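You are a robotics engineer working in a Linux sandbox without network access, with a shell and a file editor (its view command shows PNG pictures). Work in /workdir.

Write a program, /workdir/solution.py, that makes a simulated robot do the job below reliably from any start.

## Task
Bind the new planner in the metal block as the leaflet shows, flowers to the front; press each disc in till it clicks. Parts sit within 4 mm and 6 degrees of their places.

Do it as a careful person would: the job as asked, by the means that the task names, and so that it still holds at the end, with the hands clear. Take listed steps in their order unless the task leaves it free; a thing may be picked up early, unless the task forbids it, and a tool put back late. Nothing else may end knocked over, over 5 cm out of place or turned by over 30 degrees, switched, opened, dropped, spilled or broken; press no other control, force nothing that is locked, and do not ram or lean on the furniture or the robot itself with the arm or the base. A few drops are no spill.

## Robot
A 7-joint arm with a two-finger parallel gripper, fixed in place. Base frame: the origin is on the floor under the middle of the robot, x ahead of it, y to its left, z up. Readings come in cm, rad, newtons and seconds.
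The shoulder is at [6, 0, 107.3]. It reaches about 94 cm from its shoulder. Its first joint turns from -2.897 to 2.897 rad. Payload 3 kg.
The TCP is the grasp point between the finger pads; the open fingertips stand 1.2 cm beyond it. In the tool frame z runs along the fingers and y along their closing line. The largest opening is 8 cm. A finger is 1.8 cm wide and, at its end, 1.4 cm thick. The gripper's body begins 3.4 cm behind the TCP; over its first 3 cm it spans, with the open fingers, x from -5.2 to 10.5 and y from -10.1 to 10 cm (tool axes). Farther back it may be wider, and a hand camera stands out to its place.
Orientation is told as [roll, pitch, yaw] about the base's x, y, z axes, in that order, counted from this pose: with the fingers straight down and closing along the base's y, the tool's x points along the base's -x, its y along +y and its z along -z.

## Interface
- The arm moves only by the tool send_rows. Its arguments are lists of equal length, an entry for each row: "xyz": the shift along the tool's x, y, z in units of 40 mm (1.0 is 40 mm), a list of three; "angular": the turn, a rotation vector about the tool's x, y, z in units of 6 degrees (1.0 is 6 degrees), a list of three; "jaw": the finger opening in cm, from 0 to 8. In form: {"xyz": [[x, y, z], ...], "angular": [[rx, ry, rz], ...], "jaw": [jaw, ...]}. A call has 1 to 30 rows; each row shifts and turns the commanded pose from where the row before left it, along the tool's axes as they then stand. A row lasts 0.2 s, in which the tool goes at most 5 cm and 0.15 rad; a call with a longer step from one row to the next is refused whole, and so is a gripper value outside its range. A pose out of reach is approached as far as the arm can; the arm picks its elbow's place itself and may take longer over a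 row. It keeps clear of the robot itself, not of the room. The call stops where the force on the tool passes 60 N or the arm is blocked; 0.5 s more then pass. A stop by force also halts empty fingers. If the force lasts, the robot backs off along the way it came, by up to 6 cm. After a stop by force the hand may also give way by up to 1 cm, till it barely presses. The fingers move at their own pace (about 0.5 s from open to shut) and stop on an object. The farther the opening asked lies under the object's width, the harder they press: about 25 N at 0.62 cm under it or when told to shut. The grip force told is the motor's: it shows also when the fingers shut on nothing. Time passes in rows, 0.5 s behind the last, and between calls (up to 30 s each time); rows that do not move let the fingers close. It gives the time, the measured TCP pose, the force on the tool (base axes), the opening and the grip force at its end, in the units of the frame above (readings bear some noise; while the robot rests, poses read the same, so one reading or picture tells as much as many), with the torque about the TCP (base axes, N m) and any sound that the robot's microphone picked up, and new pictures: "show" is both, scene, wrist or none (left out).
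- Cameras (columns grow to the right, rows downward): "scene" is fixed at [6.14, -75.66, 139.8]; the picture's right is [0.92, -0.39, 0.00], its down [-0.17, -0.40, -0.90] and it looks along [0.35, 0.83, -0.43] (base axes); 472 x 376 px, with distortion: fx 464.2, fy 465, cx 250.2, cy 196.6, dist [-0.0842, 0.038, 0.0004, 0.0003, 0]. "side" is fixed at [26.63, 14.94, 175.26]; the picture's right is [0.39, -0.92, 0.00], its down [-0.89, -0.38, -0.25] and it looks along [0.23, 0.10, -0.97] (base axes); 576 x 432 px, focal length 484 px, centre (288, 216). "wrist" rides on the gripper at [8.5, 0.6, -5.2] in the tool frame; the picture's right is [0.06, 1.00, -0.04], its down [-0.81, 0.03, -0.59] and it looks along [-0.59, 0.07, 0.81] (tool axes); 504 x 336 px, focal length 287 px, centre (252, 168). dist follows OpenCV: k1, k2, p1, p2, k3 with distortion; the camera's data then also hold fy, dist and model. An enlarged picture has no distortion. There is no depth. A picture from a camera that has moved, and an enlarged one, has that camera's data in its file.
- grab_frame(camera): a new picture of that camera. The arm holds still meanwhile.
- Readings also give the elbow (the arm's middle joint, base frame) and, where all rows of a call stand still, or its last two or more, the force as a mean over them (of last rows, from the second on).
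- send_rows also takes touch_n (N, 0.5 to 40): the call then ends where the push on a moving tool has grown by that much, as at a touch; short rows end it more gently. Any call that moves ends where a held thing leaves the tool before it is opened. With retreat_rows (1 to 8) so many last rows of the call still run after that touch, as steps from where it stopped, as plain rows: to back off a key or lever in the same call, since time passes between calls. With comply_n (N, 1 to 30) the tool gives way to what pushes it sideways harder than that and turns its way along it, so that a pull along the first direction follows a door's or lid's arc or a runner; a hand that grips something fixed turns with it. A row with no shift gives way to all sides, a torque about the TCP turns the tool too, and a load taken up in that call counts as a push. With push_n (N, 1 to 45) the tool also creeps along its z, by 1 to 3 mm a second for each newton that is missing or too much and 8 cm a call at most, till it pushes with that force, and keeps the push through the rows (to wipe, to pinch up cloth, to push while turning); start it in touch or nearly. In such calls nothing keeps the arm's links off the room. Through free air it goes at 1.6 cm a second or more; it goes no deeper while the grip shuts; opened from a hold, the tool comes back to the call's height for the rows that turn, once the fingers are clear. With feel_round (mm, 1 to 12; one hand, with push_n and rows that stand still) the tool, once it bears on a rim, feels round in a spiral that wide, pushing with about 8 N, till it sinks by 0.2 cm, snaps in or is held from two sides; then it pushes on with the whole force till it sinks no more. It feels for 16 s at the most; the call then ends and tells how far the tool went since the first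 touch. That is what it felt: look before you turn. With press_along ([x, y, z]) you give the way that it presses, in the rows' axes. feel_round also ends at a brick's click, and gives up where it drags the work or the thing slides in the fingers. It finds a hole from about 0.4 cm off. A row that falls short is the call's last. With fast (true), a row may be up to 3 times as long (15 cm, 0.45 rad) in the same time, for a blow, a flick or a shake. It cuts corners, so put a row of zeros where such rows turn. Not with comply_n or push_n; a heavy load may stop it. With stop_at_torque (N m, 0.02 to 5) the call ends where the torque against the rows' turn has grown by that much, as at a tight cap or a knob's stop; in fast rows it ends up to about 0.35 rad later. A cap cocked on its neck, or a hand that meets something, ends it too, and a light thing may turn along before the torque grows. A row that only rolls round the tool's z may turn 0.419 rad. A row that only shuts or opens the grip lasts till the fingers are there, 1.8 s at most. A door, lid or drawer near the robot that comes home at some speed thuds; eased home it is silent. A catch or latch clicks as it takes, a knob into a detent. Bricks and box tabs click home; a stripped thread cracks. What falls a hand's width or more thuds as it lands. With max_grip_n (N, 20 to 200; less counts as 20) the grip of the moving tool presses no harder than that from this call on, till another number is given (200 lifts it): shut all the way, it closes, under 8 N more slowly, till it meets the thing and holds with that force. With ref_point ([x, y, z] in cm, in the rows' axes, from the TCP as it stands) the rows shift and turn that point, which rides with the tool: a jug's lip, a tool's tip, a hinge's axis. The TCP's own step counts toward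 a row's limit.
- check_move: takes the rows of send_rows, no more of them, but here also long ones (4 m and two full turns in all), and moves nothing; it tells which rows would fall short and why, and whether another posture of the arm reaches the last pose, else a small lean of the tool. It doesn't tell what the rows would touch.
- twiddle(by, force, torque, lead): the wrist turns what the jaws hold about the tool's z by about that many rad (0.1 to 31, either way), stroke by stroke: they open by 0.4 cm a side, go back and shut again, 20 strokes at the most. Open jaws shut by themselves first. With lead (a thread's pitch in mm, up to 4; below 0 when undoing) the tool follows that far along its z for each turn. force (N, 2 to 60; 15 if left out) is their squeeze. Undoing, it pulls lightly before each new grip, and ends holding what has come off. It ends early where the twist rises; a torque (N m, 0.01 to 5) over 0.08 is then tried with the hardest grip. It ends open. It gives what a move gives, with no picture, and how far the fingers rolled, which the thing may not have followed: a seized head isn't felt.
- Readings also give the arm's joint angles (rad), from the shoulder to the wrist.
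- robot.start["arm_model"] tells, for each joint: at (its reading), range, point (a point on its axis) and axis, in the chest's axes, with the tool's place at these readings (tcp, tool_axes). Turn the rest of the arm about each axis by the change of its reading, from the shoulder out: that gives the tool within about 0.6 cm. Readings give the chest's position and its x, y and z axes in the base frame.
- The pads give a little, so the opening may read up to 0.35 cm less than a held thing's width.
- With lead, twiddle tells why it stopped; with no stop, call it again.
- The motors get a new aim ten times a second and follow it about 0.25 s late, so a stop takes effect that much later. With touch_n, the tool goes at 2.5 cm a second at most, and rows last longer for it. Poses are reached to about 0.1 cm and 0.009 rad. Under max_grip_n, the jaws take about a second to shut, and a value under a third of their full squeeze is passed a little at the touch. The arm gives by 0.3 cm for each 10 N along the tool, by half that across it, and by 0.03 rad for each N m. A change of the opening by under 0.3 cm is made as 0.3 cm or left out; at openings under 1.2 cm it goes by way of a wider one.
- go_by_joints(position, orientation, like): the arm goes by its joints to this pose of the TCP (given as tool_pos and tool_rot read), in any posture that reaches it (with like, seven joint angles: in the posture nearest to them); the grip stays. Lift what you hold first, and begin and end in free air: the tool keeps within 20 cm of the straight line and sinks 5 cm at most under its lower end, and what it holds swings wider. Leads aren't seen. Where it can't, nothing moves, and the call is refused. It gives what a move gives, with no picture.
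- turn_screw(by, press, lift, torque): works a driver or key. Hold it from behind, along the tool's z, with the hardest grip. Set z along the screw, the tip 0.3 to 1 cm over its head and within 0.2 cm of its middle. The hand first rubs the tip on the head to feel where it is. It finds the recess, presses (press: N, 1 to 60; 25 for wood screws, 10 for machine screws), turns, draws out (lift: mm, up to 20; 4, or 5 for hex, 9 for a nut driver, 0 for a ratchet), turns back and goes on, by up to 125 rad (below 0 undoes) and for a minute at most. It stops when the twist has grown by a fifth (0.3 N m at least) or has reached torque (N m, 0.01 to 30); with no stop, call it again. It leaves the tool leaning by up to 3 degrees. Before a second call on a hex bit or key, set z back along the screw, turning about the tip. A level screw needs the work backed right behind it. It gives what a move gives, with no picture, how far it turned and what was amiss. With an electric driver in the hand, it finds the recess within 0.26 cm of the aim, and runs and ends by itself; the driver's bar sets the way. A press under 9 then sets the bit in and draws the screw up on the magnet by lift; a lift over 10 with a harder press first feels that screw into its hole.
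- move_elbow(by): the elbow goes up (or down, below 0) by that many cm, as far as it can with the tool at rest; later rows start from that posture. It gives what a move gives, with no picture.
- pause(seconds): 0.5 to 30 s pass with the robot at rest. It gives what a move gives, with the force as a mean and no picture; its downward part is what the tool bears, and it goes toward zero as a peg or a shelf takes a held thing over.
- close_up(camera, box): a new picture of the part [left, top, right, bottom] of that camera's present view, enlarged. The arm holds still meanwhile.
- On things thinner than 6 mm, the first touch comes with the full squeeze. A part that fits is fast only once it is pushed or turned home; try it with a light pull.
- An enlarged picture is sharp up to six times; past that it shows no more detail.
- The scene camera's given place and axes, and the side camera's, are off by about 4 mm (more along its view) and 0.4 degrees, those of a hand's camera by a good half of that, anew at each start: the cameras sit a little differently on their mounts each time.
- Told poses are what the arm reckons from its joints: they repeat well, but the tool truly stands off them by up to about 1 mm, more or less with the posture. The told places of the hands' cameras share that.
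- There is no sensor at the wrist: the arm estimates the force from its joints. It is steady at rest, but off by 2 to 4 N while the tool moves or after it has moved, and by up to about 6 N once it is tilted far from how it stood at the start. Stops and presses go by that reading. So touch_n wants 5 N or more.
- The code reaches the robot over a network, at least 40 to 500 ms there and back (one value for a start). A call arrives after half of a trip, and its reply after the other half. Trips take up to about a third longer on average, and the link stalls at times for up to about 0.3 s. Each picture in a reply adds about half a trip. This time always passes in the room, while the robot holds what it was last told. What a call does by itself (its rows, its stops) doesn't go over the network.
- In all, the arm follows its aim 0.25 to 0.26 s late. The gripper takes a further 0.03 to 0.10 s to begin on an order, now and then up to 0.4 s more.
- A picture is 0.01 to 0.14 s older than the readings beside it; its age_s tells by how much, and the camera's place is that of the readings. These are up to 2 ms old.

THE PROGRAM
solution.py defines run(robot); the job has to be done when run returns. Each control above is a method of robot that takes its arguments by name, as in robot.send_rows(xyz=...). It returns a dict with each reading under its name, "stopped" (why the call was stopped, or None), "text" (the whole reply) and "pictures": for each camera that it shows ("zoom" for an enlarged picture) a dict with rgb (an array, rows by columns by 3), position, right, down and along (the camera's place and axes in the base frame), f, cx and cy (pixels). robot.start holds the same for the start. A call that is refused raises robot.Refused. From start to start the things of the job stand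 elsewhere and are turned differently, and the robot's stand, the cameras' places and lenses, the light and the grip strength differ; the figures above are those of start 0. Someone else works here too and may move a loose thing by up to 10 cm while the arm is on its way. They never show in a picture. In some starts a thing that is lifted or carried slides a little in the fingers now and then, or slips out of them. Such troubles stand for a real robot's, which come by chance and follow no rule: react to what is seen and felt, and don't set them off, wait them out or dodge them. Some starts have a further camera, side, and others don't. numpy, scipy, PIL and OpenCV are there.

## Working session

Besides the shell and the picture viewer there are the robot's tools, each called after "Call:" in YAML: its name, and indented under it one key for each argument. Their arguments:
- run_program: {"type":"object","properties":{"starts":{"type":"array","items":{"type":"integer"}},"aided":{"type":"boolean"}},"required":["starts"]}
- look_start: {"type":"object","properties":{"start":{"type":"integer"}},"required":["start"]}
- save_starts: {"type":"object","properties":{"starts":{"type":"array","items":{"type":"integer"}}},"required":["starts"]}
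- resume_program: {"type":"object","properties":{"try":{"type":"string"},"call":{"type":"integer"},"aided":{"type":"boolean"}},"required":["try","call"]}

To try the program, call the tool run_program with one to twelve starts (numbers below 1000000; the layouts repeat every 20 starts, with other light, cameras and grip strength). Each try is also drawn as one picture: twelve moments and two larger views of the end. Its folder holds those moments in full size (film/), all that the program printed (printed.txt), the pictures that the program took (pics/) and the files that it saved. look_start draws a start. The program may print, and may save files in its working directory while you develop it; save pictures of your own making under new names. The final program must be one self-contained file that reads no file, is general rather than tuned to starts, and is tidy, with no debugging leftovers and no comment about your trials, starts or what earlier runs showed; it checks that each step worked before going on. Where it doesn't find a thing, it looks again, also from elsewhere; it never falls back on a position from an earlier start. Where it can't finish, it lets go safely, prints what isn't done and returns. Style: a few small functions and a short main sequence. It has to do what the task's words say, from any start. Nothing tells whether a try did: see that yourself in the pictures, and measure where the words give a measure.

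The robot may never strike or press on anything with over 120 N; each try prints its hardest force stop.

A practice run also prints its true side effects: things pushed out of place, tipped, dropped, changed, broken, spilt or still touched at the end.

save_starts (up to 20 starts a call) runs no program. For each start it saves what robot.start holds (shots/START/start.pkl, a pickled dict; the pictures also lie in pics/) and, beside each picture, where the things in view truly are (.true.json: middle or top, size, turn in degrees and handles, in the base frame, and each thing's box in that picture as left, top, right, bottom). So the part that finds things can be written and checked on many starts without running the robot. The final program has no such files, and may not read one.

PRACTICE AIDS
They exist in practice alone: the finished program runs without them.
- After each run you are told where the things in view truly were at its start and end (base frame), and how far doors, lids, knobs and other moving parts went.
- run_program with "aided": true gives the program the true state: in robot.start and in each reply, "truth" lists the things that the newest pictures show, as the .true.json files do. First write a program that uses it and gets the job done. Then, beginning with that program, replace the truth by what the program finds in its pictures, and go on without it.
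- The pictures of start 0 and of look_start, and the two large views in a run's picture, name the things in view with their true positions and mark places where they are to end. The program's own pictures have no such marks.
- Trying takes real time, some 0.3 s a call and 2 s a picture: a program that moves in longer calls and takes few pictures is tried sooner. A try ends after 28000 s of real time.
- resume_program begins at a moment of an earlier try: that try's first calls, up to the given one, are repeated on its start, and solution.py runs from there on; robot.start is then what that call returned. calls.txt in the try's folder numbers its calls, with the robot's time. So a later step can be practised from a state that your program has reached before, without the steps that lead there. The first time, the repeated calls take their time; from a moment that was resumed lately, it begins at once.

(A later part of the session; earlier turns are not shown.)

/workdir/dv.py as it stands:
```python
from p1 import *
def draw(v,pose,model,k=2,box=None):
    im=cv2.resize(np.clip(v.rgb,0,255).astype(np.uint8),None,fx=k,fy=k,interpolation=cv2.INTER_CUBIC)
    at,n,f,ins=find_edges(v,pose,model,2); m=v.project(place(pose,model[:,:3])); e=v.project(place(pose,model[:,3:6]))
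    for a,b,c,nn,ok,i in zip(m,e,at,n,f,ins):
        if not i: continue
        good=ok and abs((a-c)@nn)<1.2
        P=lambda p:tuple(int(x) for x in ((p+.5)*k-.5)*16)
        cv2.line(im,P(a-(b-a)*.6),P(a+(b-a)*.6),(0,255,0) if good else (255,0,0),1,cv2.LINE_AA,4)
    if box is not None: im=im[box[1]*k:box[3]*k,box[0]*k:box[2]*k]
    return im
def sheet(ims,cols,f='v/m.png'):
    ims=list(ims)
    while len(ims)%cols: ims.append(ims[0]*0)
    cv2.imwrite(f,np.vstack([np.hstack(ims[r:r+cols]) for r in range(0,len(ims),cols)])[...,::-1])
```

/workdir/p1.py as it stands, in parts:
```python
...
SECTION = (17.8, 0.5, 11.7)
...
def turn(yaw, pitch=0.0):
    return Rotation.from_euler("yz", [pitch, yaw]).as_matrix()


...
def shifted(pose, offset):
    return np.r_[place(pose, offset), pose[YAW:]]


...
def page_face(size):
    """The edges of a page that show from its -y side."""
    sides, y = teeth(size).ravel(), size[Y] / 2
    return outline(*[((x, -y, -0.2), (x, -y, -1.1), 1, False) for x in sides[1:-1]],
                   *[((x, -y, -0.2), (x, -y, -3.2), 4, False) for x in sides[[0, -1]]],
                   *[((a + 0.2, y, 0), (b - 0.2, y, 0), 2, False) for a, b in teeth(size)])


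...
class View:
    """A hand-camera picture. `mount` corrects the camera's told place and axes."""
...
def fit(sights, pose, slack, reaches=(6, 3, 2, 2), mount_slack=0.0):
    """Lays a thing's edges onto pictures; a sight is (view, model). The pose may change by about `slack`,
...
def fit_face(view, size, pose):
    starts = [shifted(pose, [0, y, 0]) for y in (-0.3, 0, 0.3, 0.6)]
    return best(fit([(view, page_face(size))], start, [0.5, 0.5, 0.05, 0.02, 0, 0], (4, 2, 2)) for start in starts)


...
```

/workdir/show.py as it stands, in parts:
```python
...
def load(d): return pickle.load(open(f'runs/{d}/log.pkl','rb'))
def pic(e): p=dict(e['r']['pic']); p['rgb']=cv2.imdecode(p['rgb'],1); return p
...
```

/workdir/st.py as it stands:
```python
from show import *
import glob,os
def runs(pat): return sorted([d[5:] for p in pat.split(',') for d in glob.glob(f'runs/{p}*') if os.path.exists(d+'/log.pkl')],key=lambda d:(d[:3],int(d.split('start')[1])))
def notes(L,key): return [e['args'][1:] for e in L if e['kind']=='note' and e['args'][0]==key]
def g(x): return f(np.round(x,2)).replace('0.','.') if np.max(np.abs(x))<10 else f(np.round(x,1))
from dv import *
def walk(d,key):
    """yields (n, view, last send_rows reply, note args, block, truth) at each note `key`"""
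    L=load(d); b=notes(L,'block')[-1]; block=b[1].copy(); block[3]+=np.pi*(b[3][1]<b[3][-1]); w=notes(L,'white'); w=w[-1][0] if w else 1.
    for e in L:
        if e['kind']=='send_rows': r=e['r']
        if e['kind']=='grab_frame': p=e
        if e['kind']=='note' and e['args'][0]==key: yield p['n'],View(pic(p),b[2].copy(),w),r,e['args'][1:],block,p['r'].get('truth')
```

```bash
cd /workdir && sed -n 360,700p p2.py; cat build.sh; cat spy.py
```

```text
    arm.grip(0.7)
    arm.go(shifted(page, [0, distance + 0.5 * np.sign(distance), 0]), yaw, PAGE_GRIP, step=0.4, touch_n=15)
    arm.grip(3.4)
    arm.rise()
    bench.rack_drawn -= distance
    bench.rack = shifted(bench.rack, [0, distance, 0])


def reach_page(arm, bench, name):
    """The page's pose. A rack too far for the upright hand is drawn closer, and goes back with its last page."""
    for _ in range(3):
        arm.jaw = OPEN
        pages = bench.find_pages(name)
        page, farthest = pages[name], max(map(radius, pages.values()))
        room = (UPRIGHT_REACH - 1 - farthest) / max(np.sin(azimuth(page) - page[YAW]), 0.6)
        distance = min(room, bench.rack_drawn)
        if radius(page) < UPRIGHT_REACH and (name != "front cover" or distance < 1.5):
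            return page
        slide_rack(arm, bench, min(pages.values(), key=radius), distance)
    raise Mishap("the rack would not slide")


def face_page(arm, size, rough):
    """A close view of a page's face, and its pose. The notches repeat, so a notch further on is compared too."""
    front = arm.view(rough, rough[YAW] + np.pi / 2, (6, 0, -11))
    share, page = fit_face(front, size, rough)
    rival_share, rival = best(fit_face(front, size, shifted(page, [x, 0, 0])) for x in NOTCHES[[2, 4]])
    share, page = fit_face(front, size, rival if rival_share > share + 0.1 else page)
    front.share = share  #D
    if share < 0.5:
        raise Mishap("it was not where it had been seen")
    return front, page


def take_page(arm, bench, name):
    """Lifts the page out of the rack. Returns its foot in the hand, and the hand's turn against the block."""
    size, block = page_size(name), bench.block
    front, page = face_page(arm, size, reach_page(arm, bench, name))
    ways = [(twist(page, page[YAW] + taken) ** 8 + twist(block, block[YAW] + placed) ** 8, taken, placed)
            for taken, placed in product((0, np.pi), repeat=2)
            if name != "front cover" or (taken == placed) == shows_flowers(front, page)]
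    _, taken, placed = min(ways)              # the way that twists the wrist least
    arm.jaw = 2.4
    arm.travel(page, page[YAW] + taken, -7 * UP)
    sights = [(front, page_face(size)), (arm.look(), page_top(size))]
    share, page = fit(sights, page, [0.5, 0.5, 0.2, 0.02, 0, 0], (4, 2, 2))
    note("edge", front.share, share, page)  #D
    if share < 0.2:
        raise Mishap("it was not where it had been seen")
    yaw, drop = page[YAW] + taken, size[Z] * bench.scale * UP
    straddle(arm, page, yaw, PAGE_GRIP)
    arm.settle(page[:3] - drop, yaw, PAGE_GRIP - drop)
    arm.pinch()
    foot = (page[:3] - drop - arm.tcp) @ arm.axes * [1, 0, 1]
    arm.go(arm.tcp + 3.6 * UP, yaw, step=1)
    return foot, placed


def insert_page(arm, bench, slot, foot, placed):
    """Lowers the page into its slot till the fingers near the other pages, and lets it slide home."""
    bench.check_block(bench.block[YAW] + placed)
    yaw, depth = bench.block[YAW] + placed, -foot[Z] - SPINE * bench.scale - 1.45
    arm.travel(place(bench.block, [0, -3.2, 3]), yaw, foot)
    for along, across in NUDGES:
        mouth = place(bench.block, [along, slot + across, 0])
        arm.go(mouth + 2.2 * UP, yaw, foot, step=1)
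        arm.settle(mouth + 2.2 * UP, yaw, foot)
        note('over')  #D
        if not arm.go(mouth + 0.4 * UP, yaw, foot, step=0.2, touch_n=9):
            arm.settle(mouth + 0.4 * UP, yaw, foot)
            arm.go(mouth - depth * UP, yaw, foot, step=0.2, touch_n=9)
        note("sunk", mouth[Z] - arm.tcp[Z] - foot[Z], depth)  #D
        if arm.tcp[Z] + foot[Z] < mouth[Z] - depth + 0.3:
            return arm.release(1.5, 4)
    raise Mishap("it did not enter its slot")


def page_is_seated(arm, bench, name, slot):
    """Looks, if need be from two places, whether this page stands at home in its slot."""
    size, home = page_size(name), shifted(bench.block, [0, slot, SPINE])
    arm.rise()
    arm.jaw = OPEN
    for at in ((5, 0, -12), (5, 1.3, -8)):
        view = arm.view(home, home[YAW] + np.pi / 2, at)
        share, pose = fit([(view, page_face(size))], home, [0.3, 0.3, 0.05, 0.01, 0, 0], (3, 2, 2))
        note("seated", name, share, pose - home, page_name(view, size, pose))  #D
        if share > 0.42 and np.linalg.norm(pose - home) < 0.8 and page_name(view, size, pose) == name:
            return name != "front cover" or shows_flowers(view, pose)
    return False


def bind_page(arm, bench, name, slot):
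    for _ in range(4):
        try:
            insert_page(arm, bench, slot, *take_page(arm, bench, name))
        except Mishap as mishap:
            print(f"The {name}: {mishap}.")
            arm.put_back()
        if page_is_seated(arm, bench, name, slot):
            return
    raise Trouble(f"the {name} is not in its slot")


# ---------------------------------------------------------------- a fallen disc

TIPPING_PITCH = 0.38                      # the hand leans over the holder
UPRIGHT_PITCH = -0.68                     # a disc that was tipped there then stands upright


def take_by_rim(arm, bench):
    """Lifts a disc that lies flat, so lightly that it can pivot in the fingers. Returns its middle in the hand."""
    disc, size = bench.find_flat_disc(), DISC * bench.scale
    arm.jaw = size + 1
    for yaw in sorted(azimuth(disc) + np.arange(-1.6, 3.3, 0.3), key=lambda yaw: bench.crowding(disc, yaw))[:6:2]:
        arm.travel(disc, yaw, -20 * UP)
        if not arm.go(disc, yaw, FINGERTIPS - UP, step=0.5, touch_n=8):
            break
    else:
        raise Trouble("a fallen disc lies out of the hand's reach")
    arm.settle(disc, yaw, FINGERTIPS - UP)
    arm.go(disc, yaw, FINGERTIPS + 2 * UP, step=0.15, touch_n=7)
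    arm.grip(size - 1.4, max_grip_n=20)
    arm.check_hold(size - 0.6, size + 0.2)
    middle = np.r_[(disc[:3] - arm.tcp) @ arm.axes[:, X], 0, FINGERTIPS[Z] + 0.25]
    note("rim", 0, middle)  #D
    arm.go(arm.tcp + 3 * UP, yaw, step=1)
    return middle


def from_empty_end(bench):
    """The yaw that leads along the holder from its emptier end, if the wrist allows, and the first empty seat."""
    seats, holder = bench.find_seats("empty"), bench.holder
    empty = (np.mean(seats, 0) - holder)[:3]
    yaw = min(holder[YAW] + np.r_[0, np.pi], key=lambda yaw: empty @ heading(yaw) + (twist(holder, yaw) / 2) ** 12)
    return yaw, min(seats, key=lambda seat: seat[:3] @ heading(yaw))


def tip_up(arm, bench, middle, along):
    """Sets the held disc's edge on a corner of the holder, and sinks till its other edge rests on the table."""
    corners = [(bench.holder[:3] + turn(along) @ np.multiply(HOLDER, [-1, side, 0]) * bench.scale / 2,
                along - side * np.pi / 4) for side in (-1, 1)]
    corner, yaw = min(corners, key=lambda corner: bench.crowding(*corner))
    beside = corner - 1.35 * bench.scale * heading(yaw)
    arm.travel(beside + 2 * UP, yaw, middle, TIPPING_PITCH)
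    arm.settle(beside + 2 * UP, yaw, middle)
    note("tip")  #D
    arm.go(beside - 1.2 * UP, yaw, middle, TIPPING_PITCH, step=0.15, touch_n=30)
    note("upright")  #D
    arm.go(beside + 4 * UP, yaw, middle, TIPPING_PITCH, step=1)


def return_to_holder(arm, bench, middle):
    yaw, seat = from_empty_end(bench)
    arm.travel(place(seat, [0, 0, 6]), yaw, middle, UPRIGHT_PITCH)
    for along in (0, 0.12, -0.12, 0.24, -0.24, 0.36, -0.36):
        point = seat[:3] + along * heading(yaw)
        arm.go(point + 1.9 * UP, yaw, middle, UPRIGHT_PITCH, step=1)
        arm.settle(point + 1.9 * UP, yaw, middle)
        note("reseat", along)  #D
        if not arm.go(point + 0.5 * UP, yaw, middle, UPRIGHT_PITCH, step=0.1, touch_n=6):
            return arm.release(5.6)
    raise Mishap("it did not enter the holder")


def reach_disc(arm, bench, colour):
    """The seat of a disc of this colour. If the holder has none, a fallen one is stood back in it."""
    for _ in range(3):
        arm.rise()
        arm.jaw = OPEN
        with suppress(Trouble):
            return bench.find_seats(colour)[-1]
        along, _ = from_empty_end(bench)
        middle = take_by_rim(arm, bench)
        tip_up(arm, bench, middle, along)
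        return_to_holder(arm, bench, middle)
    raise Mishap("it did not stay in the holder")


# ---------------------------------------------------------------- discs

DISC_GRIP = 0.25 * UP                     # a disc's top, from the TCP
PRESSES = ((0, 28), (0, 40), (0.12, 48), (-0.12, 48), (0, 48),   # cm aside and newtons, in turn
           (0.25, 48), (-0.25, 48), (0.4, 48), (-0.4, 48), (0.55, 48), (-0.55, 48))


def take_disc(arm, bench, colour):
    """Lifts a disc of this colour out of the holder. Returns its middle in the hand."""
    seat = reach_disc(arm, bench, colour)
    yaw = seat[YAW] + np.pi / 2
    face = arm.view(seat, easier(seat, seat[YAW]), (4, 0, -14))
    share, disc = fit([(face, DISC_FLANKS)], seat, [0.2, 0.2, 0, 0, 0, 0], (5, 3, 2))
    rolled = np.clip((disc - seat)[:3] @ heading(yaw), -0.3, 0.3) * (share > 0.5)
    note("rolled", share, rolled, disc)  #D
    top = place(seat, [0, rolled, DISC / 2])
    arm.jaw = 1.7
    arm.travel(top, yaw, -6 * UP)
    sight = silhouette(arm.look(), bench.holder, HOLDER)
    share, _ = fit([sight], bench.holder, [0.2, 0.2, 0.1, 0.01, 0, 0], (3, 2))
    note("pre disc", share)  #D
    if share < 0.4:
        raise Mishap("the holder was not where it had been seen")
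    straddle(arm, top, yaw, DISC_GRIP)
    arm.settle(top, yaw, DISC_GRIP)
    arm.pinch()
    middle = (top - DISC / 2 * bench.scale * UP - arm.tcp) @ arm.axes * [1, 0, 1]
    arm.go(arm.tcp + 3 * UP, yaw, step=1)
    return middle


def push(arm, force):
    """One short push straight down, and off. The arm gives upward and outward, so the stroke slants inward."""
    give = (0.01 + 0.0008 * radius(arm.tcp)) * UP + 0.015 * heading(azimuth(arm.tcp))
    arm.send([(arm.tcp - part / 3 * force * give, arm.axes) for part in (1, 2, 3)])
    load = np.clip(arm.reply["contact_force"][Z], 0, force)
    note("load", arm.reply["contact_force"][Z])  #D
    arm.send([(arm.tcp + part / 3 * load * give, arm.axes) for part in (1, 2, 3)])


def press_home(arm, homes, yaw, at):
    """Presses the hand's point `at` onto these places in turn, harder and harder, till one clicks or yields."""
    snaps = arm.snaps
    for (aside, force), home in product(PRESSES, homes):
        point = place(home, [0, aside, 0])
        arm.go(point + 2.6 * UP, yaw, at, step=1)
        arm.settle(point + 2.6 * UP, yaw, at)
        touched = arm.go(point - 0.8 * UP, yaw, at, step=0.15, touch_n=8)
        note("touch", arm.snaps > snaps, (arm.tcp + arm.axes @ at - home[:3]) @ turn(home[YAW]))  #D
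        if touched and arm.snaps == snaps:
            push(arm, force)
            note("press", arm.snaps > snaps, aside, force)  #D
        if arm.snaps > snaps or not touched:
            if abs(aside) > 0.2:              # the pages lean: draw them upright
                arm.go(arm.tcp + home[:3] - point, yaw, step=0.1)
            return
        arm.go(point + 2.6 * UP, yaw, at, step=1)
    raise Mishap("it did not click in")


def insert_disc(arm, bench, notch, middle):
    bench.check_block(bench.across())
    home, yaw = shifted(bench.block, [notch, 0, SPINE + DISC_RISE]), bench.across()
    arm.travel(place(home, [0, 0, 4]), yaw, middle)
    press_home(arm, [home], yaw, middle)
    arm.release(1.0)
    arm.go(place(home, [0, 0, 4]), yaw, FINGERTIPS, step=1)
    bench.filled.append(notch)


def secure_discs(arm, bench):
    """Presses with the shut fingertips if the last disc has not clicked in, or if any has come loose again."""
    tops = [shifted(bench.block, [notch, 0, SPINE + DISC_RISE + DISC / 2]) for notch in bench.filled[::-1]]
    for _ in range(len(tops) + 3):
        if arm.snaps - arm.pops >= len(tops):
            return
        note("fingertips")  #D
        arm.grip(0)
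        press_home(arm, tops if arm.pops else tops[:1], bench.across(), FINGERTIPS)
        arm.go(arm.tcp + 2 * UP, bench.across())
    raise Trouble("a disc did not click in")


def bind_disc(arm, bench, colour, notch):
    for _ in range(6):
        try:
            if notch not in bench.filled:
                insert_disc(arm, bench, notch, take_disc(arm, bench, colour))
            return secure_discs(arm, bench)
        except Mishap as mishap:
            print(f"A {colour} disc: {mishap}.")
            arm.put_back()
    raise Trouble(f"a {colour} disc is not in its notch")


# ---------------------------------------------------------------- the job

def run(robot):
    arm = Arm(robot)
    bench = Bench(arm)
    left = [*PAGE_HUES, *(f"{colour} disc" for colour, _ in DISCS)]
    try:
        bench.measure_block()
        for name, slot in zip(PAGE_HUES, SLOTS):
            note("PAGE", name)  #D
            bind_page(arm, bench, name, slot)
            del left[0]
        for colour, notch in DISCS:
            note("DISC", colour, notch)  #D
            bind_disc(arm, bench, colour, notch)
            del left[0]
    except (Trouble, robot.Refused) as trouble:
        print(f"Stopped: {trouble}. Not done: {', '.join(left)}.")
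        arm.put_back()
    arm.rise()
    arm.jaw = arm.jaw and OPEN  #D
    arm.view(bench.block, bench.across(), (8, 0, -28), 0.6)  #D
#!/bin/sh
# build.sh dev|final
if [ "$1" = final ]; then cat p1.py p2.py | grep -v '#D$' > solution.py; else cat p1.py p2.py spy.py > solution.py; fi
cat p1.py p2.py spy.py > dev.py
python3 -c "import solution"


# ---- development logging
import pickle, traceback, time
LOG = []
def note(*a):
    LOG.append(dict(kind='note', args=copy.deepcopy(a)))
class Spy:
    def __init__(s, robot):
        s._r = robot; s.start = robot.start; s.Refused = robot.Refused; s.n = 0
        LOG.append(dict(kind='start', truth=robot.start.get('truth')))
    def __getattr__(s, name):
        def call(**kw):
            r = getattr(s._r, name)(**kw); s.n += 1
            e = {k: v for k, v in r.items() if k != 'pictures'}
            for cam, pic in (r.get('pictures') or {}).items():
                e['pic'] = dict(pic, rgb=cv2.imencode('.png', pic['rgb'])[1])
            LOG.append(dict(kind=name, n=s.n, kw=kw, r=e))
            return r
        return call
_run = run
def run(robot):
    try:
        _run(Spy(robot))
    except Exception:
        traceback.print_exc(); print(traceback.format_exc()[-600:])
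    pickle.dump(LOG, open('log.pkl', 'wb'))
```

```bash
cd /workdir; ls runs | tail -15; python3 ev.py 047; cat ev.py; cat t19.py; cat sh.sh; cat show.py
```

```text
045_start311
046_start302
046_start308
047_start308
047_start312
047_start313
047_start314
047_start315
047_start316
047_start317
047_start318
047_start319
047_start322
047_start323
047_start328
047_start308  bl-slide@102(t+21)[-.5 .4]t8 ye-slide@424(t+21)[.3 .]t0
047_start312  ba-slide@56(t+23)[.4 -.5]t3 ba-slide@62(t+32)[.3 .1]t7 ba-slide@69(t+43)[.5 .1]t13 MOVE@73 bindin[0.1 0.3] ba-slide@74(t+53)[.3 .]t15 ba-slide@110(t+124)[-.2 -.3]t13
047_start313  MOVE@125 page r[-0.4 -0.1] MOVE@197 page r[0.4 0.1] fr-slide@200(t+9)[.3 .1]t0
047_start317  MOVE@200 page r[0.1 0.3]
047_start318  go-slide@243(t+8)[-. -.6] go-slide@304(t+5)[-. -.3] goLEFT@337(t+8.0 z+24) thud@337 thud@487 MOVE@573 bindin[1.1 2.] MOVE@576 bindin[0.2 0.3]
047_start322  blLEFT@99(t+3.7 z+16)
047_start323  ba-slide@57(t+17)[.1 .3]t1 go-slide@262(t+16)[. .4] go-slide@294(t+18)[.1 .3] re-slide@354(t+18)[.1 .4] re-slide@385(t+18)[-. .3] re-slide@415(t+16)[-. .3]
# events per run: in-hand offsets by live truth, slips, moves
from st import *
from scipy.spatial.transform import Rotation as Rot
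for d in runs(sys.argv[1]):
    L=load(d); o=''; cur=None; ref=None; pos={}
    for e in L:
        if e['kind']=='note' and e['args'][0] in('PAGE','DISC'): cur=e['args'][1]; ref=None
        if e['kind']=='send_rows' and e['r'].get('truth'):
            last=e['r']; jaw=e['kw']['jaw'][-1]; T=last['truth']
            if jaw>0: ref=None; t0=last['t']; z0=last['tool_pos'][2]
            if 'left the tool' in last['text'] and jaw==0: o+=f" {cur[:2]}LEFT@{e['n']}(t+{last['t']-t0:.1f} z+{last['tool_pos'][2]-z0:.0f})"
            if last.get('heard') and last['heard']!='snap': o+=f" {last['heard']}@{e['n']}"
            for t in T:
                if t['name'] in('binding block','page rack','disc rack','leaflet'):
                    if t['name'] in pos and np.linalg.norm(np.subtract(t['centre'],pos[t['name']]))>.3 and not(jaw==.7 and t['name']=='page rack'): o+=f" MOVE@{e['n']} {t['name'][:6]}{f(np.subtract(t['centre'],pos[t['name']])[:2])}"
                    pos[t['name']]=t['centre']
            if cur and jaw==0 and last['width']>.15:
                name=cur if ' ' in cur else 'binding disc'; c=[t for t in T if t['name']==name]
                if not c: continue
                t=min(c,key=lambda t:np.linalg.norm(np.subtract(t['centre'],last['tool_pos'])))
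                rel=np.subtract(t['centre'],last['tool_pos'])@Rot.from_euler('xyz',last['tool_rot']).as_matrix()
                if ref is None: ref=rel
                elif np.abs(rel-ref).max()>.25: o+=f" {cur[:2]}-slide@{e['n']}(t+{last['t']-t0:.0f}){g((rel-ref)[[0,2]].round(1))}"+(f"t{t['tilt']}" if ' ' in cur else ''); ref=rel
    if o: print(d,o[:600])
# live truth during calls lo..hi: block, pages, nearest disc in the estimated block frame (changes only)
from t12 import *
d=sys.argv[1]; lo,hi=int(sys.argv[2]),int(sys.argv[3])
L=load(d); blk=notes(L,'block')[-1]; b=blk[1].copy(); b[3]+=np.pi*(blk[3][1]<blk[3][-1]); last={}
for e in L:
    if e['kind']=='send_rows' and lo<=e['n']<=hi:
        T=e['r']['truth']; o=''
        for n,k in zip(['binding block',*PAGE_HUES,'binding disc'],['BL','ba','bl','ye','pi','fr','D']):
            t=thing(T,n)
            if t:
                t=min(t,key=lambda t:np.linalg.norm(np.subtract(t['centre'],e['r']['tool_pos'])))
                cur=(tuple(t['centre']),t['tilt'],t['yaw'])
                if last.get(n)!=cur: o+=f" {k}{g((np.array(cur[0])-b[:3])@turn(b[3]))}t{cur[1]}y{wrap(cur[2]-np.degrees(b[3]),180):.0f}"
                last[n]=cur
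        if o or e['r'].get('heard'): print(e['n'],np.round(e['r']['contact_force']@turn(b[3])).astype(int),o,e['r'].get('heard') or '')
#!/bin/sh
python3 show.py "$@" | cut -c1-${W:-170} | sed -E 's/([ [-])0\./\1./g'
import sys,pickle,numpy as np,cv2
np.set_printoptions(precision=3,suppress=True,linewidth=200)
STD=('t','tool_pos','tool_rot','contact_force','moment','width','grasp_force','joint angles','elbow',"joints allow a turn about the tool's z of",'chest position','chest axes')
def load(d): return pickle.load(open(f'runs/{d}/log.pkl','rb'))
def pic(e): p=dict(e['r']['pic']); p['rgb']=cv2.imdecode(p['rgb'],1); return p
def f(a):
    if isinstance(a,(float,np.floating)): return f'{a:.3f}'.rstrip('0')
    if isinstance(a,np.ndarray) and a.ndim==0: return f(float(a))
    if isinstance(a,(np.ndarray,list,tuple)): return '['+' '.join(f(x) for x in a)+']'
    if isinstance(a,dict): return '{'+' '.join(f'{k}:{f(v)}' for k,v in a.items())+'}'
    return str(a)
def extra(r): return [l for l in r['text'].split('\n') if l.split(':')[0] not in STD and 'as a mean' not in l and 'mean' not in l.split(':')[0]]
if __name__=='__main__':
    L=load(sys.argv[1]); lo,hi=(int(sys.argv[2]),int(sys.argv[3])) if len(sys.argv)>3 else (0,9999); full=len(sys.argv)>4; n=0
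    for e in L:
        n=e.get('n',n)
        if not lo<=n<=hi: continue
        if e['kind']=='note': print(n,*map(f,e['args']))
        elif e['kind']=='send_rows':
            r=e['r']
            if full or r['stopped'] or extra(r): print(n,'  >',r['t'],r['tool_pos'],r['tool_rot'],'F',r['contact_force'],'w',r['width'],extra(r))
        elif full and 'r' in e: print(n,'  ',e['kind'])
```

```bash
cd /workdir && ./sh.sh 047_start308 85 112 full; python3 t19.py 047_start308 90 112
```

```text
85   > 161.2 [19.48, 78.59, 93.81] [.0, .0, 2.419] F [-.4, -.2, -1.1] w 2.35 []
86    grab_frame
86 edge .684 .429 [19.434 78.739 86.85 -.724 . .981]
87   > 165.6 [19.49, 78.84, 86.11] [.0, .002, 2.419] F [-.6, .3, 1.5] w 2.35 []
88   > 166.5 [19.42, 78.81, 86.25] [.0, .0, 2.419] F [-.7, -.5, .2] w 2.35 []
88 settled [-.058 .044 -.1] -.001
89   > 167.9 [19.41, 78.8, 86.22] [.0, .002, 2.419] F [-.7, -.5, .1] w .7 []
90   > 169.3 [19.41, 78.81, 86.22] [.0, .0, 2.419] F [-.6, -.5, .1] w .5 []
91   > 170.4 [19.41, 78.81, 86.22] [.0, .0, 2.419] F [-.7, -.5, .1] w .5 []
92   > 172.0 [19.41, 78.81, 89.75] [.0, .0, 2.419] F [.1, .2, -3.5] w .5 []
93   > 173.7 [19.42, 78.84, 104.06] [-.066, -.042, 2.421] F [.0, .4, -2.1] w .5 []
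94   > 177.8 [37.82, 51.45, 104.09] [-.002, -.005, .799] F [-.3, .9, -1.5] w .5 []
95    grab_frame
95 check block 1. [.061 -.026 .] .001
96   > 179.4 [37.18, 59.38, 104.1] [.002, .002, .806] F [.2, -.8, -2.0] w .5 []
97   > 180.8 [37.01, 59.3, 93.73] [.002, -.002, .806] F [.9, -.1, -.8] w .5 []
98   > 182.6 [40.03, 56.65, 93.05] [.002, .0, .806] F [.1, .8, -3.5] w .5 []
99   > 183.6 [39.94, 56.62, 92.99] [.002, .0, .806] F [.7, .6, -3.2] w .5 []
99 settled [.008 -.026 .016] -.002
99 over
100   > 186.1 [39.94, 56.61, 91.28] [-.009, .0, .798] F [.0, -.1, -1.6] w .5 []
101   > 187.1 [39.91, 56.71, 91.13] [-.007, .0, .806] F [.2, -.6, -1.8] w .5 []
101 settled [-.036 -.013 .075] -.002
102   > 189.9 [39.99, 56.62, 89.34] [.002, .009, .806] F [.6, .7, 2.3] w .5 []
102 sunk 1.466 1.549
103   > 191.7 [39.98, 56.6, 89.35] [.002, .009, .806] F [.0, .2, .4] w 1.5 []
104   > 193.1 [39.98, 56.6, 89.35] [.002, .009, .806] F [.1, .3, .5] w 4.0 []
105   > 194.6 [39.94, 56.48, 104.0] [.0, -.003, .806] F [.0, -.3, -1.2] w 4.0 []
106   > 198.0 [36.24, 60.08, 103.94] [.005, .0, -.772] F [2.4, .6, -.9] w 8.0 []
107   > 198.9 [36.4, 60.06, 99.89] [.002, .004, -.759] F [.0, .4, .0] w 8.0 []
108    grab_frame
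108 seated blue section .553 [-.079 .128 .009 -.019 . .] blue section
108 PAGE yellow section
109   > 201.0 [36.32, 60.07, 103.98] [-.002, -.005, -.759] F [1.0, -.2, -.2] w 8.0 []
110   > 204.4 [11.5, 65.8, 107.05] [.004, .0, .85] F [1.8, -1.1, .8] w 8.0 []
111    grab_frame
111 page front cover .733 .921 [15.897 70.858 87.746 -.718 . .981]
111 page None .486 .763 [10.656 64.318 87.786 -.716 . .981]
111 page None .435 .605 [16.306 75.121 87.82 -.718 . .981]
111 page pink section .651 .816 [10.671 64.909 87.083 -.713 . .981]
111 page None .587 .658 [14.182 72.691 87.143 -.717 . .981]
111 page yellow section .55 .921 [18.783 74.16 87.036 -.717 . .981]
112   > 207.3 [14.88, 69.66, 104.14] [-.003, .005, .857] F [-.9, .2, -.2] w 8.0 []
90 [1 0 0]  BL[.04 .15 -2.56]t0y-0 ba[.07 1.56 1.64]t1y-0 bl[-2. -26.7 1.3]t0y-88 ye[1.8 -26.5 1.3]t0y-87 pi[13.8 -25.9 1.3]t3y-87 fr[6. -26.3 1.6]t3y-87 D[4.3 25.6 -2.4]t0y-45 
92 [ 0  0 -4]  bl[-2. -26.7 4.8]t0y-87 
93 [ 0  0 -2]  bl[-2.3 -27. 19.]t5y-87 
94 [ 0 -1 -2]  bl[7.7 3. 19.2]t0y-0 
96 [ 0  1 -2]  bl[2.4 -3. 19.2]t0y-0 
97 [-1  1 -1]  bl[2.53 -3.01 8.84]t0y-0 
98 [-1  0 -4]  bl[2.39 1.02 8.14]t0y-0 
99 [-1  0 -3]  bl[2.46 .95 8.14]t0y-0 
100 [ 0  0 -2]  bl[2.54 1.02 6.34]t1y-0 
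101 [ 0  1 -2]  bl[2.53 .88 6.24]t1y-0 
102 [-1  0  2]  bl[3.17 .94 4.84]t8y-0 
103 [0 0 0]  bl[2.46 .95 4.04]t15y-0 
```

```bash
cd /workdir && ./sh.sh 047_start312 44 63 full; python3 t19.py 047_start312 44 63
```

```text
44   > 83.2 [13.39, 69.88, 86.53] [.0, .002, 2.27] F [-.2, .8, .3] w 2.4 []
44 settled [-.023 .011 -.078] -.001
45   > 84.5 [13.38, 69.87, 86.54] [.0, .002, 2.27] F [-.1, .8, .2] w .6 []
46   > 85.5 [13.38, 69.87, 86.53] [.0, .002, 2.27] F [-.1, .9, .3] w .41 []
47   > 86.8 [13.38, 69.88, 86.56] [.0, .0, 2.27] F [.9, -.5, .6] w .28 []
48   > 88.5 [13.37, 69.83, 90.13] [.0, .002, 2.27] F [.1, .5, -.3] w .28 []
49   > 89.9 [13.35, 69.78, 103.61] [-.003, -.002, 2.269] F [-1.0, .5, -1.2] w .28 []
50   > 92.8 [36.2, 50.59, 103.54] [-.005, .002, .929] F [.8, .4, -.3] w .26 []
51    grab_frame
51 check block .364 [.956 .019 .] -.
52   > 96.3 [45.7, 49.76, 106.99] [.002, .605, -.637] F [-1.1, -.1, -1.1] w .26 []
53    grab_frame
54   > 102.5 [31.11, 60.71, 106.95] [-.007, .602, 2.485] F [-.3, -.1, -.3] w .26 []
55    grab_frame
55 refind 1. [38.36 55.225 79.381 .93 . .961]
56   > 108.3 [40.84, 53.52, 103.65] [.002, .002, .937] F [.8, .1, -.7] w .26 []
57   > 109.7 [40.87, 53.39, 93.52] [.0, .007, .928] F [-.4, .3, -1.8] w .26 []
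58   > 111.4 [37.13, 56.12, 92.88] [.002, -.004, .928] F [1.4, -.6, -1.4] w .26 []
59   > 112.2 [37.16, 56.1, 92.9] [.002, -.004, .928] F [1.3, -.7, -1.3] w .26 []
59 settled [.023 -.018 .001] .002
59 over
60   > 114.9 [37.31, 56.2, 91.14] [-.001, .0, .934] F [-.5, .5, -.7] w .26 []
61   > 115.8 [37.2, 56.19, 91.1] [-.004, .0, .935] F [-.8, .7, .1] w .26 []
61 settled [-.028 .028 .001] -.005
62   > 117.9 [37.18, 56.17, 90.43] [-.004, -.009, .93] F [1.3, -1.3, -.8] w .28 ["stopped in row 7: the force on the tool changed by as much as was asked; the comman
62 sunk .271 2.185
63   > 119.2 [37.21, 56.18, 92.85] [.002, .008, .93] F [1.5, .4, -1.8] w .26 []
44 [1 1 0]  BL[-.05 .05 -2.38]t0y-0 ba[-3.2 28.8 1.7]t1y77 bl[8.2 26.1 1.4]t0y77 ye[-6.8 29.6 1.4]t0y77 pi[4.4 27. 1.4]t0y77 fr[0.6 27.9 1.7]t1y77 D[3.8 -20.4 -2.2]t0y61 
47 [ 0 -1  1]  ba[-3.3 28.8 1.7]t0y77 bl[8. 26.2 1.4]t0y77 ye[-6.9 29.6 1.4]t0y77 pi[4.3 27. 1.4]t0y77 fr[0.5 27.9 1.7]t0y77 
48 [0 0 0]  ba[-3.3 28.8 5.3]t0y77 
49 [ 0  1 -1]  ba[-3.3 28.8 18.8]t0y77 
50 [1 0 0]  ba[-5.1 -1. 18.7]t0y-0 
52 [-1  1 -1]  ba[-0.1 -6. 23.1]t35y90 
54 [0 0 0]  ba[0. 6.1 23.1]t34y89 
56 [ 1 -1 -1]  ba[0.5 -2.9 18.3]t3y1 
57 [ 0  0 -2]  ba[.36 -3.01 8.22]t3y-0 
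58 [ 0 -1 -1]  ba[.39 1.63 7.62]t4y-0 
60 [ 0  1 -1]  ba[.51 1.47 5.82]t3y-0 
61 [0 1 0]  ba[.45 1.55 5.82]t3y1 
62 [ 0 -2 -1]  ba[.81 1.57 5.22]t7y-0 
63 [ 1 -1 -2]  ba[.67 1.59 7.62]t6y-0 
```

```bash
cd /workdir && ./sh.sh 047_start308 70 86; cat pics.py; cat st.py; cat t12.py | head -30; python3 - <<'E'
from st import *
L=load('047_start308')
print([e['n'] for e in L if e['kind']=='grab_frame' and 70<e['n']<110])
for e in L:
    if e.get('n')==85: print([t for t in e['r']['truth'] if t['name']=='blue section'])
E
```

```text
78 page front cover .732 .895 [15.874 70.866 87.749 -.717 . .981]
78 page None .578 .658 [18.52 73.822 87.792 -.714 . .981]
78 page None .505 .658 [22.68 74.584 87.805 -.721 . .981]
78 page None .464 .711 [10.515 64.389 87.83 -.719 . .981]
78 page yellow section .731 .895 [18.785 74.187 87.091 -.714 . .981]
78 page blue section .67 .947 [21.331 77.094 87.029 -.718 . .981]
78 page pink section .639 .789 [10.661 64.924 87.061 -.718 . .981]
78 page None .57 .763 [14.153 72.696 87.153 -.717 . .981]
86 edge .684 .429 [19.434 78.739 86.85 -.724 . .981]
# pics.py cols run:n,n,n ...
from show import *
from dv import sheet
ims=[]
for a in sys.argv[2:]:
    d,ns=a.split(':'); L={e.get('n'):e for e in load(d)}
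    for n in ns.split(','):
        n=int(n)
        while 'pic' not in L[n].get('r',{}): n-=1
        im=pic(L[n])['rgb']; im=cv2.resize(im,(504,336)) if im.shape[:2]!=(336,504) else im.copy()
        ims.append(cv2.putText(im,f'{d}:{n}',(3,14),0,.5,(255,0,0),1))
sheet(ims,int(sys.argv[1]))
from show import *
import glob,os
def runs(pat): return sorted([d[5:] for p in pat.split(',') for d in glob.glob(f'runs/{p}*') if os.path.exists(d+'/log.pkl')],key=lambda d:(d[:3],int(d.split('start')[1])))
def notes(L,key): return [e['args'][1:] for e in L if e['kind']=='note' and e['args'][0]==key]
def g(x): return f(np.round(x,2)).replace('0.','.') if np.max(np.abs(x))<10 else f(np.round(x,1))
from dv import *
def walk(d,key):
    """yields (n, view, last send_rows reply, note args, block, truth) at each note `key`"""
    L=load(d); b=notes(L,'block')[-1]; block=b[1].copy(); block[3]+=np.pi*(b[3][1]<b[3][-1]); w=notes(L,'white'); w=w[-1][0] if w else 1.
    for e in L:
        if e['kind']=='send_rows': r=e['r']
        if e['kind']=='grab_frame': p=e
        if e['kind']=='note' and e['args'][0]==key: yield p['n'],View(pic(p),b[2].copy(),w),r,e['args'][1:],block,p['r'].get('truth')
# per disc: truth offsets in hand / over the notch / final, and when the snap was heard
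from st import *
from lib0 import thing
from scipy.spatial.transform import Rotation as Rot
def table(d):
    L=load(d); blk=notes(L,'block')[-1]; b=blk[1].copy(); b[3]+=np.pi*(blk[3][1]<blk[3][-1]); rows=[]; tb=None
    for e in L:
        if e['kind']=='note' and e['args'][0]=='DISC': rows.append(dict(notch=e['args'][2],pics=[],heard=[],F=0,run=d,s=b[5]))
        if e['kind']=='send_rows':
            r=e['r']; jaw=e['kw']['jaw'][-1]
            if rows:
                rows[-1]['F']=max(rows[-1]['F'],r['contact_force'][2])
                if r.get('heard'): rows[-1]['heard'].append((e['n'],r['heard']))
        if e['kind']=='grab_frame':
            T=e['r']['truth']; tb=(thing(T,'binding block') or [tb])[0]
            if rows and thing(T,'binding disc') and jaw<1.2:
                c=np.array(min(thing(T,'binding disc'),key=lambda t:np.linalg.norm(np.subtract(t['centre'],r['tool_pos'])))['centre'])
                home=np.r_[tb['centre'][:2],tb['foot_top_z'][1]]+turn(b[3])@[rows[-1]['notch'],0,8.9]*b[5]
                rows[-1]['pics'].append((e['n'],(c-r['tool_pos'])@Rot.from_euler('xyz',r['tool_rot']).as_matrix(),(c-home)@turn(b[3]),r['width'],r['grasp_force'],e,r))
    return rows
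if __name__=='__main__':
  for d in runs(sys.argv[1]):
    print(d)
    for r in table(d):
        P=r['pics']
        if len(P)>=3: print(' ',P[-3][0],'hand',g(P[-3][1]),g(P[-2][1]),'w',P[-2][3],round(P[-2][4]),'over',g(P[-2][2][:2]),'end',g(P[-1][2]),'F',round(r['F']),*[f'{n}:{h}' for n,h in r['heard']])
[78, 82, 86, 95, 108]
[{'name': 'blue section', 'centre': [21.5, 77.1, 81.3], 'size': [17.4, 0.5, 11.4], 'yaw': -41.0, 'tilt': 0, 'foot_top_z': [75.6, 87.0]}]
```

```bash
cd /workdir && python3 pics.py 2 047_start308:82,86,95,108; cat dv.py | head -40
```

```text
from p1 import *
def draw(v,pose,model,k=2,box=None):
    im=cv2.resize(np.clip(v.rgb,0,255).astype(np.uint8),None,fx=k,fy=k,interpolation=cv2.INTER_CUBIC)
    at,n,f,ins=find_edges(v,pose,model,2); m=v.project(place(pose,model[:,:3])); e=v.project(place(pose,model[:,3:6]))
    for a,b,c,nn,ok,i in zip(m,e,at,n,f,ins):
        if not i: continue
        good=ok and abs((a-c)@nn)<1.2
        P=lambda p:tuple(int(x) for x in ((p+.5)*k-.5)*16)
        cv2.line(im,P(a-(b-a)*.6),P(a+(b-a)*.6),(0,255,0) if good else (255,0,0),1,cv2.LINE_AA,4)
    if box is not None: im=im[box[1]*k:box[3]*k,box[0]*k:box[2]*k]
    return im
def sheet(ims,cols,f='v/m.png'):
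    ims=list(ims)
    while len(ims)%cols: ims.append(ims[0]*0)
    cv2.imwrite(f,np.vstack([np.hstack(ims[r:r+cols]) for r in range(0,len(ims),cols)])[...,::-1])
```

View /workdir/v/m.png

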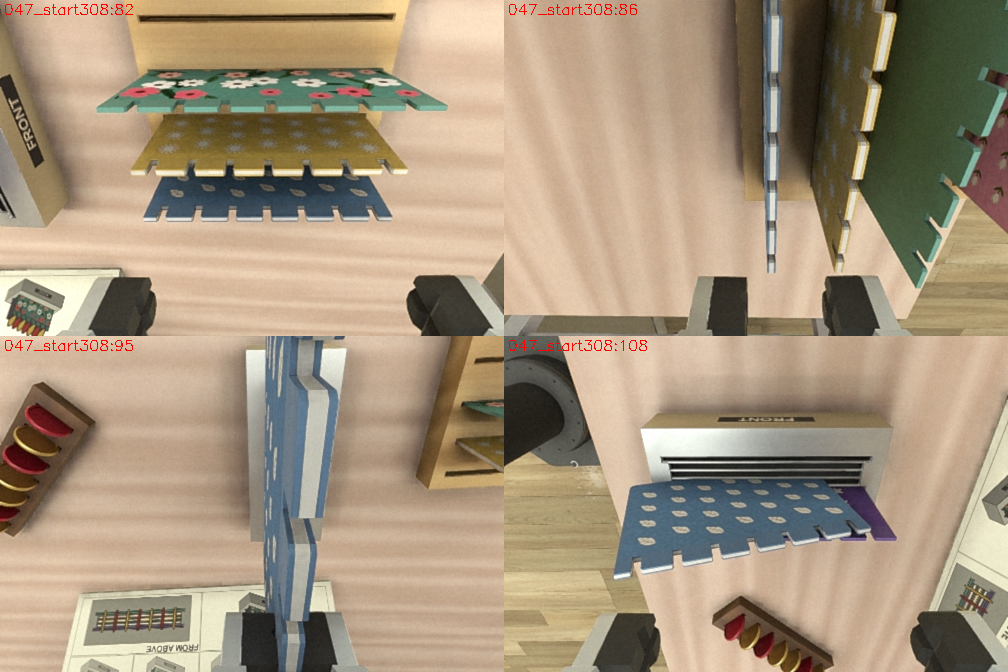

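```bash
cd /workdir; cat > t40.py <<'E'
from st import *
L=load('047_start308'); b=notes(L,'block')[-1]; w=notes(L,'white')[-1][0]
e=[e for e in L if e.get('n')==82][0]
v=View(pic(e),b[2].copy(),w)
rough=[n[3] for n in notes(L,'page') if n[0]=='blue section'][1]
print(rough)
for y in (-.3,0,.3,.6):
    for x in (0,-2.54,2.54):
        s,p=fit([(v,page_face(SECTION))],shifted(rough,[x,y,0]),[.5,.5,.05,.02,0,0],(4,2,2)); print(x,y,round(s,2),g((p-rough)[:3]@turn(rough[3])),round(p[3]-rough[3],3))
s,p=fit_face(v,SECTION,rough)
sheet([draw(v,rough,page_face(SECTION),4,(130,150,410,240)),draw(v,p,page_face(SECTION),4,(130,150,410,240))],1)
E
python3 t40.py; cat t11.py
```

```text
[25.248 81.737 87.023 -0.713  0.     0.981]
0 -0.3 0.26 [.05 -.12 -.03] -0.004
-2.54 -0.3 0.24 [-2.67 -.48 .] -0.008
2.54 -0.3 0.32 [2.48 -.46 -.02] 0.037
0 0 0.29 [.13 .29 .03] -0.003
-2.54 0 0.39 [-2.58 .32 .01] -0.002
2.54 0 0.29 [2.7 .06 -.04] 0.021
0 0.3 0.34 [.19 .4 -.01] -0.014
-2.54 0.3 0.37 [-2.59 .31 .02] -0.003
2.54 0.3 0.34 [2.63 .36 -.] -0.024
0 0.6 0.29 [.1 .3 .02] -0.002
-2.54 0.6 0.42 [-2.58 .46 -.01] -0.02
2.54 0.6 0.34 [2.63 .36 -.] -0.023
from st import *
from lib0 import thing
D=[]
for d in runs(sys.argv[1]):
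    L=load(d); B=notes(L,'block'); w=notes(L,'white')
    if not w: continue
    mount=B[-1][2]; P=[]; pages={}
    for e in L:
        if e['kind']=='grab_frame': P.append(e)
        if e['kind']=='note':
            a=e['args']
            if a[0]=='PAGE': cur=a[1]
            if a[0]=='page' and a[1]:
                if a[1] not in pages or pages[a[1]][0]!=len(P) or pages[a[1]][1]<a[2]+a[3]: pages[a[1]]=(len(P),a[2]+a[3],a[4])
            if a[0]=='edge': D.append((d,cur,pages[cur][2],View(pic(P[-2]),mount.copy(),w[-1][0]),View(pic(P[-1]),mount.copy(),w[-1][0]),thing(P[-1]['r']['truth'],cur)[0]))
pickle.dump(D,open('v/faces.pkl','wb')); print(len(D))
```

View /workdir/v/m.png

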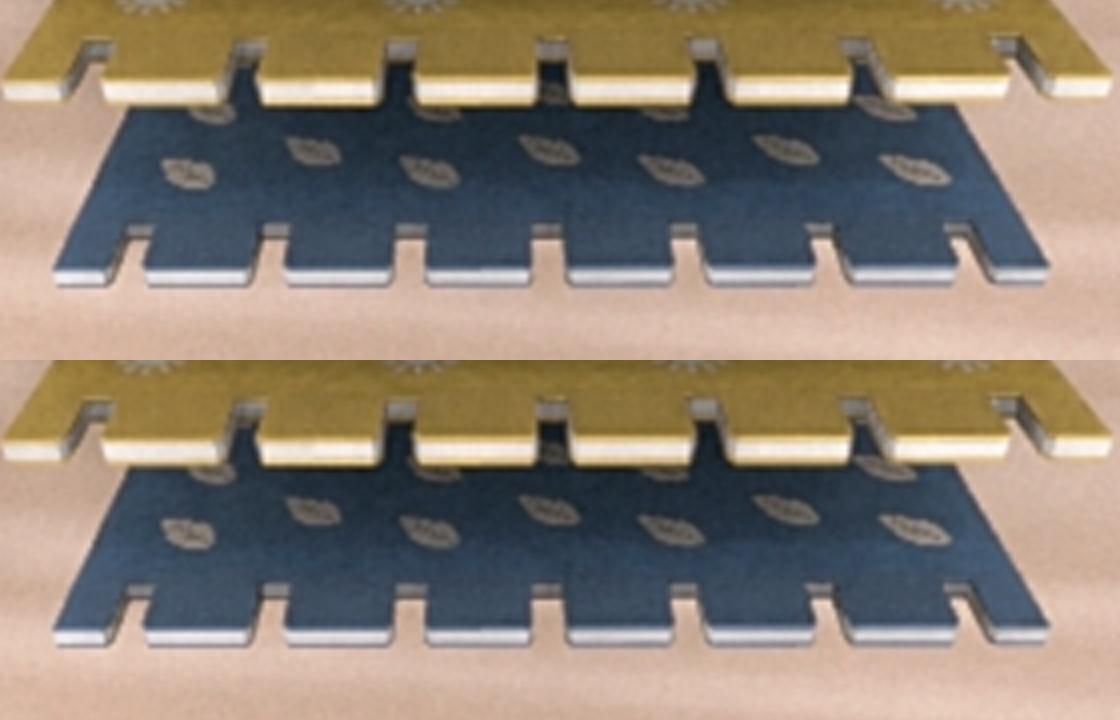

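```bash
cd /workdir && sed -i "s/=='blue section'\]\[1\]/=='blue section'][-1]/" t40.py && python3 t40.py
```

```text
[21.331 77.094 87.029 -0.718  0.     0.981]
0 -0.3 0.55 [.07 -.13 -.06] -0.0
-2.54 -0.3 0.68 [-2.4 -.13 -.05] -0.003
2.54 -0.3 0.61 [2.53 -.14 -.06] 0.001
0 0 0.55 [.07 -.13 -.07] -0.0
-2.54 0 0.68 [-2.4 -.13 -.05] -0.003
2.54 0 0.61 [2.53 -.13 -.06] 0.001
0 0.3 0.55 [.02 .13 -.03] 0.003
-2.54 0.3 0.53 [-2.47 .07 -.02] 0.007
2.54 0.3 0.26 [2.52 .17 .01] 0.008
0 0.6 0.47 [.02 .14 -.] 0.002
-2.54 0.6 0.37 [-2.47 .12 -.02] 0.016
2.54 0.6 0.29 [2.51 .18 .01] 0.008
```

View /workdir/v/m.png

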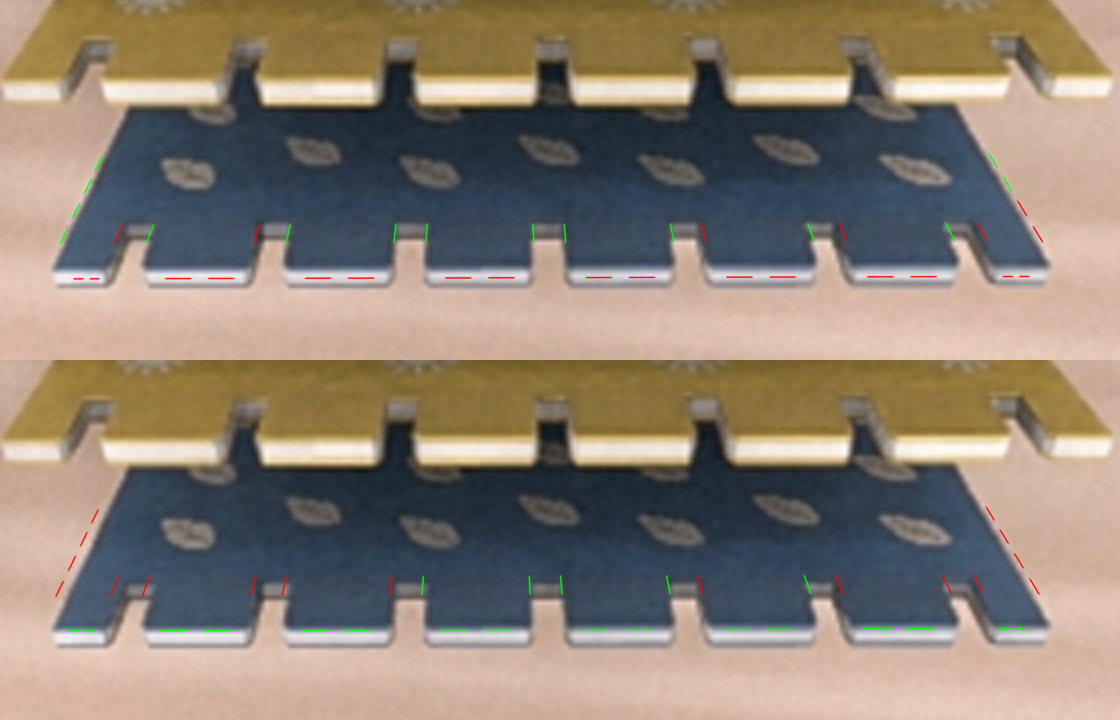

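```bash
cd /workdir; ./sh.sh 047_start322 95 125; python3 t19.py 047_start322 96 104; python3 pics.py 2 047_start312:51,55 047_start322:108,112
```

```text
99   > 153.7 [23.53, 72.0, 102.24] [.003, .0, 2.955] F [.0, -.9, 1.5] w .0 ['stopped in row 3: the held thing left the tool; the commanded pose is now the measured o
102 seated blue section .632 [.085 .159 .014 -.004 . .] None
106 seated blue section .605 [.121 .175 .036 -.005 . .] None
109 page None .498 .789 [18.518 59.242 87.165 -.183 . 1.059]
109 page None .467 .605 [21.457 75.914 87.166 -.187 . 1.059]
109 page front cover .442 .974 [22.63 67.388 87.267 -.187 . 1.059]
109 page pink section .644 .789 [21.052 58.915 86.395 -.184 . 1.059]
109 page yellow section .608 1. [24.299 76.09 86.389 -.188 . 1.059]
109 page None .384 .632 [20.067 68.328 86.455 -.187 . 1.059]
111 page front cover .552 .842 [22.74 67.576 87.261 -.188 . 1.059]
111 page None .507 .605 [18.395 59.072 87.158 -.188 . 1.059]
111 page None .46 .605 [26.273 74.108 87.209 -.188 . 1.059]
111 page pink section .666 .921 [21.094 58.91 86.401 -.187 . 1.059]
111 page yellow section .598 .895 [24.328 76.044 86.382 -.187 . 1.059]
111 page None .458 .816 [22.665 67.401 86.466 -.185 . 1.059]
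111 guess blue section 0 .999 [24.738 74.762 73.413 2.967 . 1.059]
113 page None .482 .579 [26.849 75.043 87.194 -.186 . 1.059]
113 page front cover .478 .947 [22.65 67.157 87.127 -.186 . 1.059]
113 page yellow section .636 .947 [24.337 76.034 86.389 -.187 . 1.059]
115 page None .492 .632 [18.492 59.21 87.159 -.187 . 1.059]
115 page None .461 .632 [21.745 75.786 87.179 -.191 . 1.059]
115 page front cover .433 1. [22.695 67.339 87.288 -.186 . 1.059]
115 page pink section .659 .816 [21.103 58.871 86.394 -.186 . 1.059]
115 page yellow section .599 .947 [24.353 76.042 86.38 -.189 . 1.059]
115 page None .372 .632 [20.008 67.75 86.452 -.188 . 1.059]
123 guess blue section 52 .672 [23.065 68.014 73.413 2.967 . 1.059]
125 page None .491 .711 [18.444 59.257 87.136 -.184 . 1.059]
125 page None .486 .658 [21.497 75.859 87.186 -.187 . 1.059]
125 page front cover .428 .947 [22.713 67.377 87.292 -.186 . 1.059]
125 page pink section .651 .789 [21.107 58.9 86.401 -.185 . 1.059]
125 page yellow section .604 .974 [24.358 76.078 86.388 -.188 . 1.059]
125 page None .374 .632 [20.108 68.38 86.447 -.186 . 1.059]
96 [1 0 1]  BL[.12 -.07 -2.61]t0y-0 ba[.04 1.48 1.89]t1y-0 bl[-9.1 26.3 1.5]t0y-23 ye[-7.4 30.2 1.5]t0y-23 pi[-14.1 14.4 1.6]t3y-23 fr[-10.8 22.2 1.9]t2y-23 D[22.4 -13.8 -2.4]t4y-86 
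98 [-2  0 -1]  bl[-9.1 26.3 5.1]t1y-23 
99 [ 0 -1  2]  bl[-10. 24.4 4.]t26y-23 fr[-10.9 22.1 1.9]t3y-23 
```

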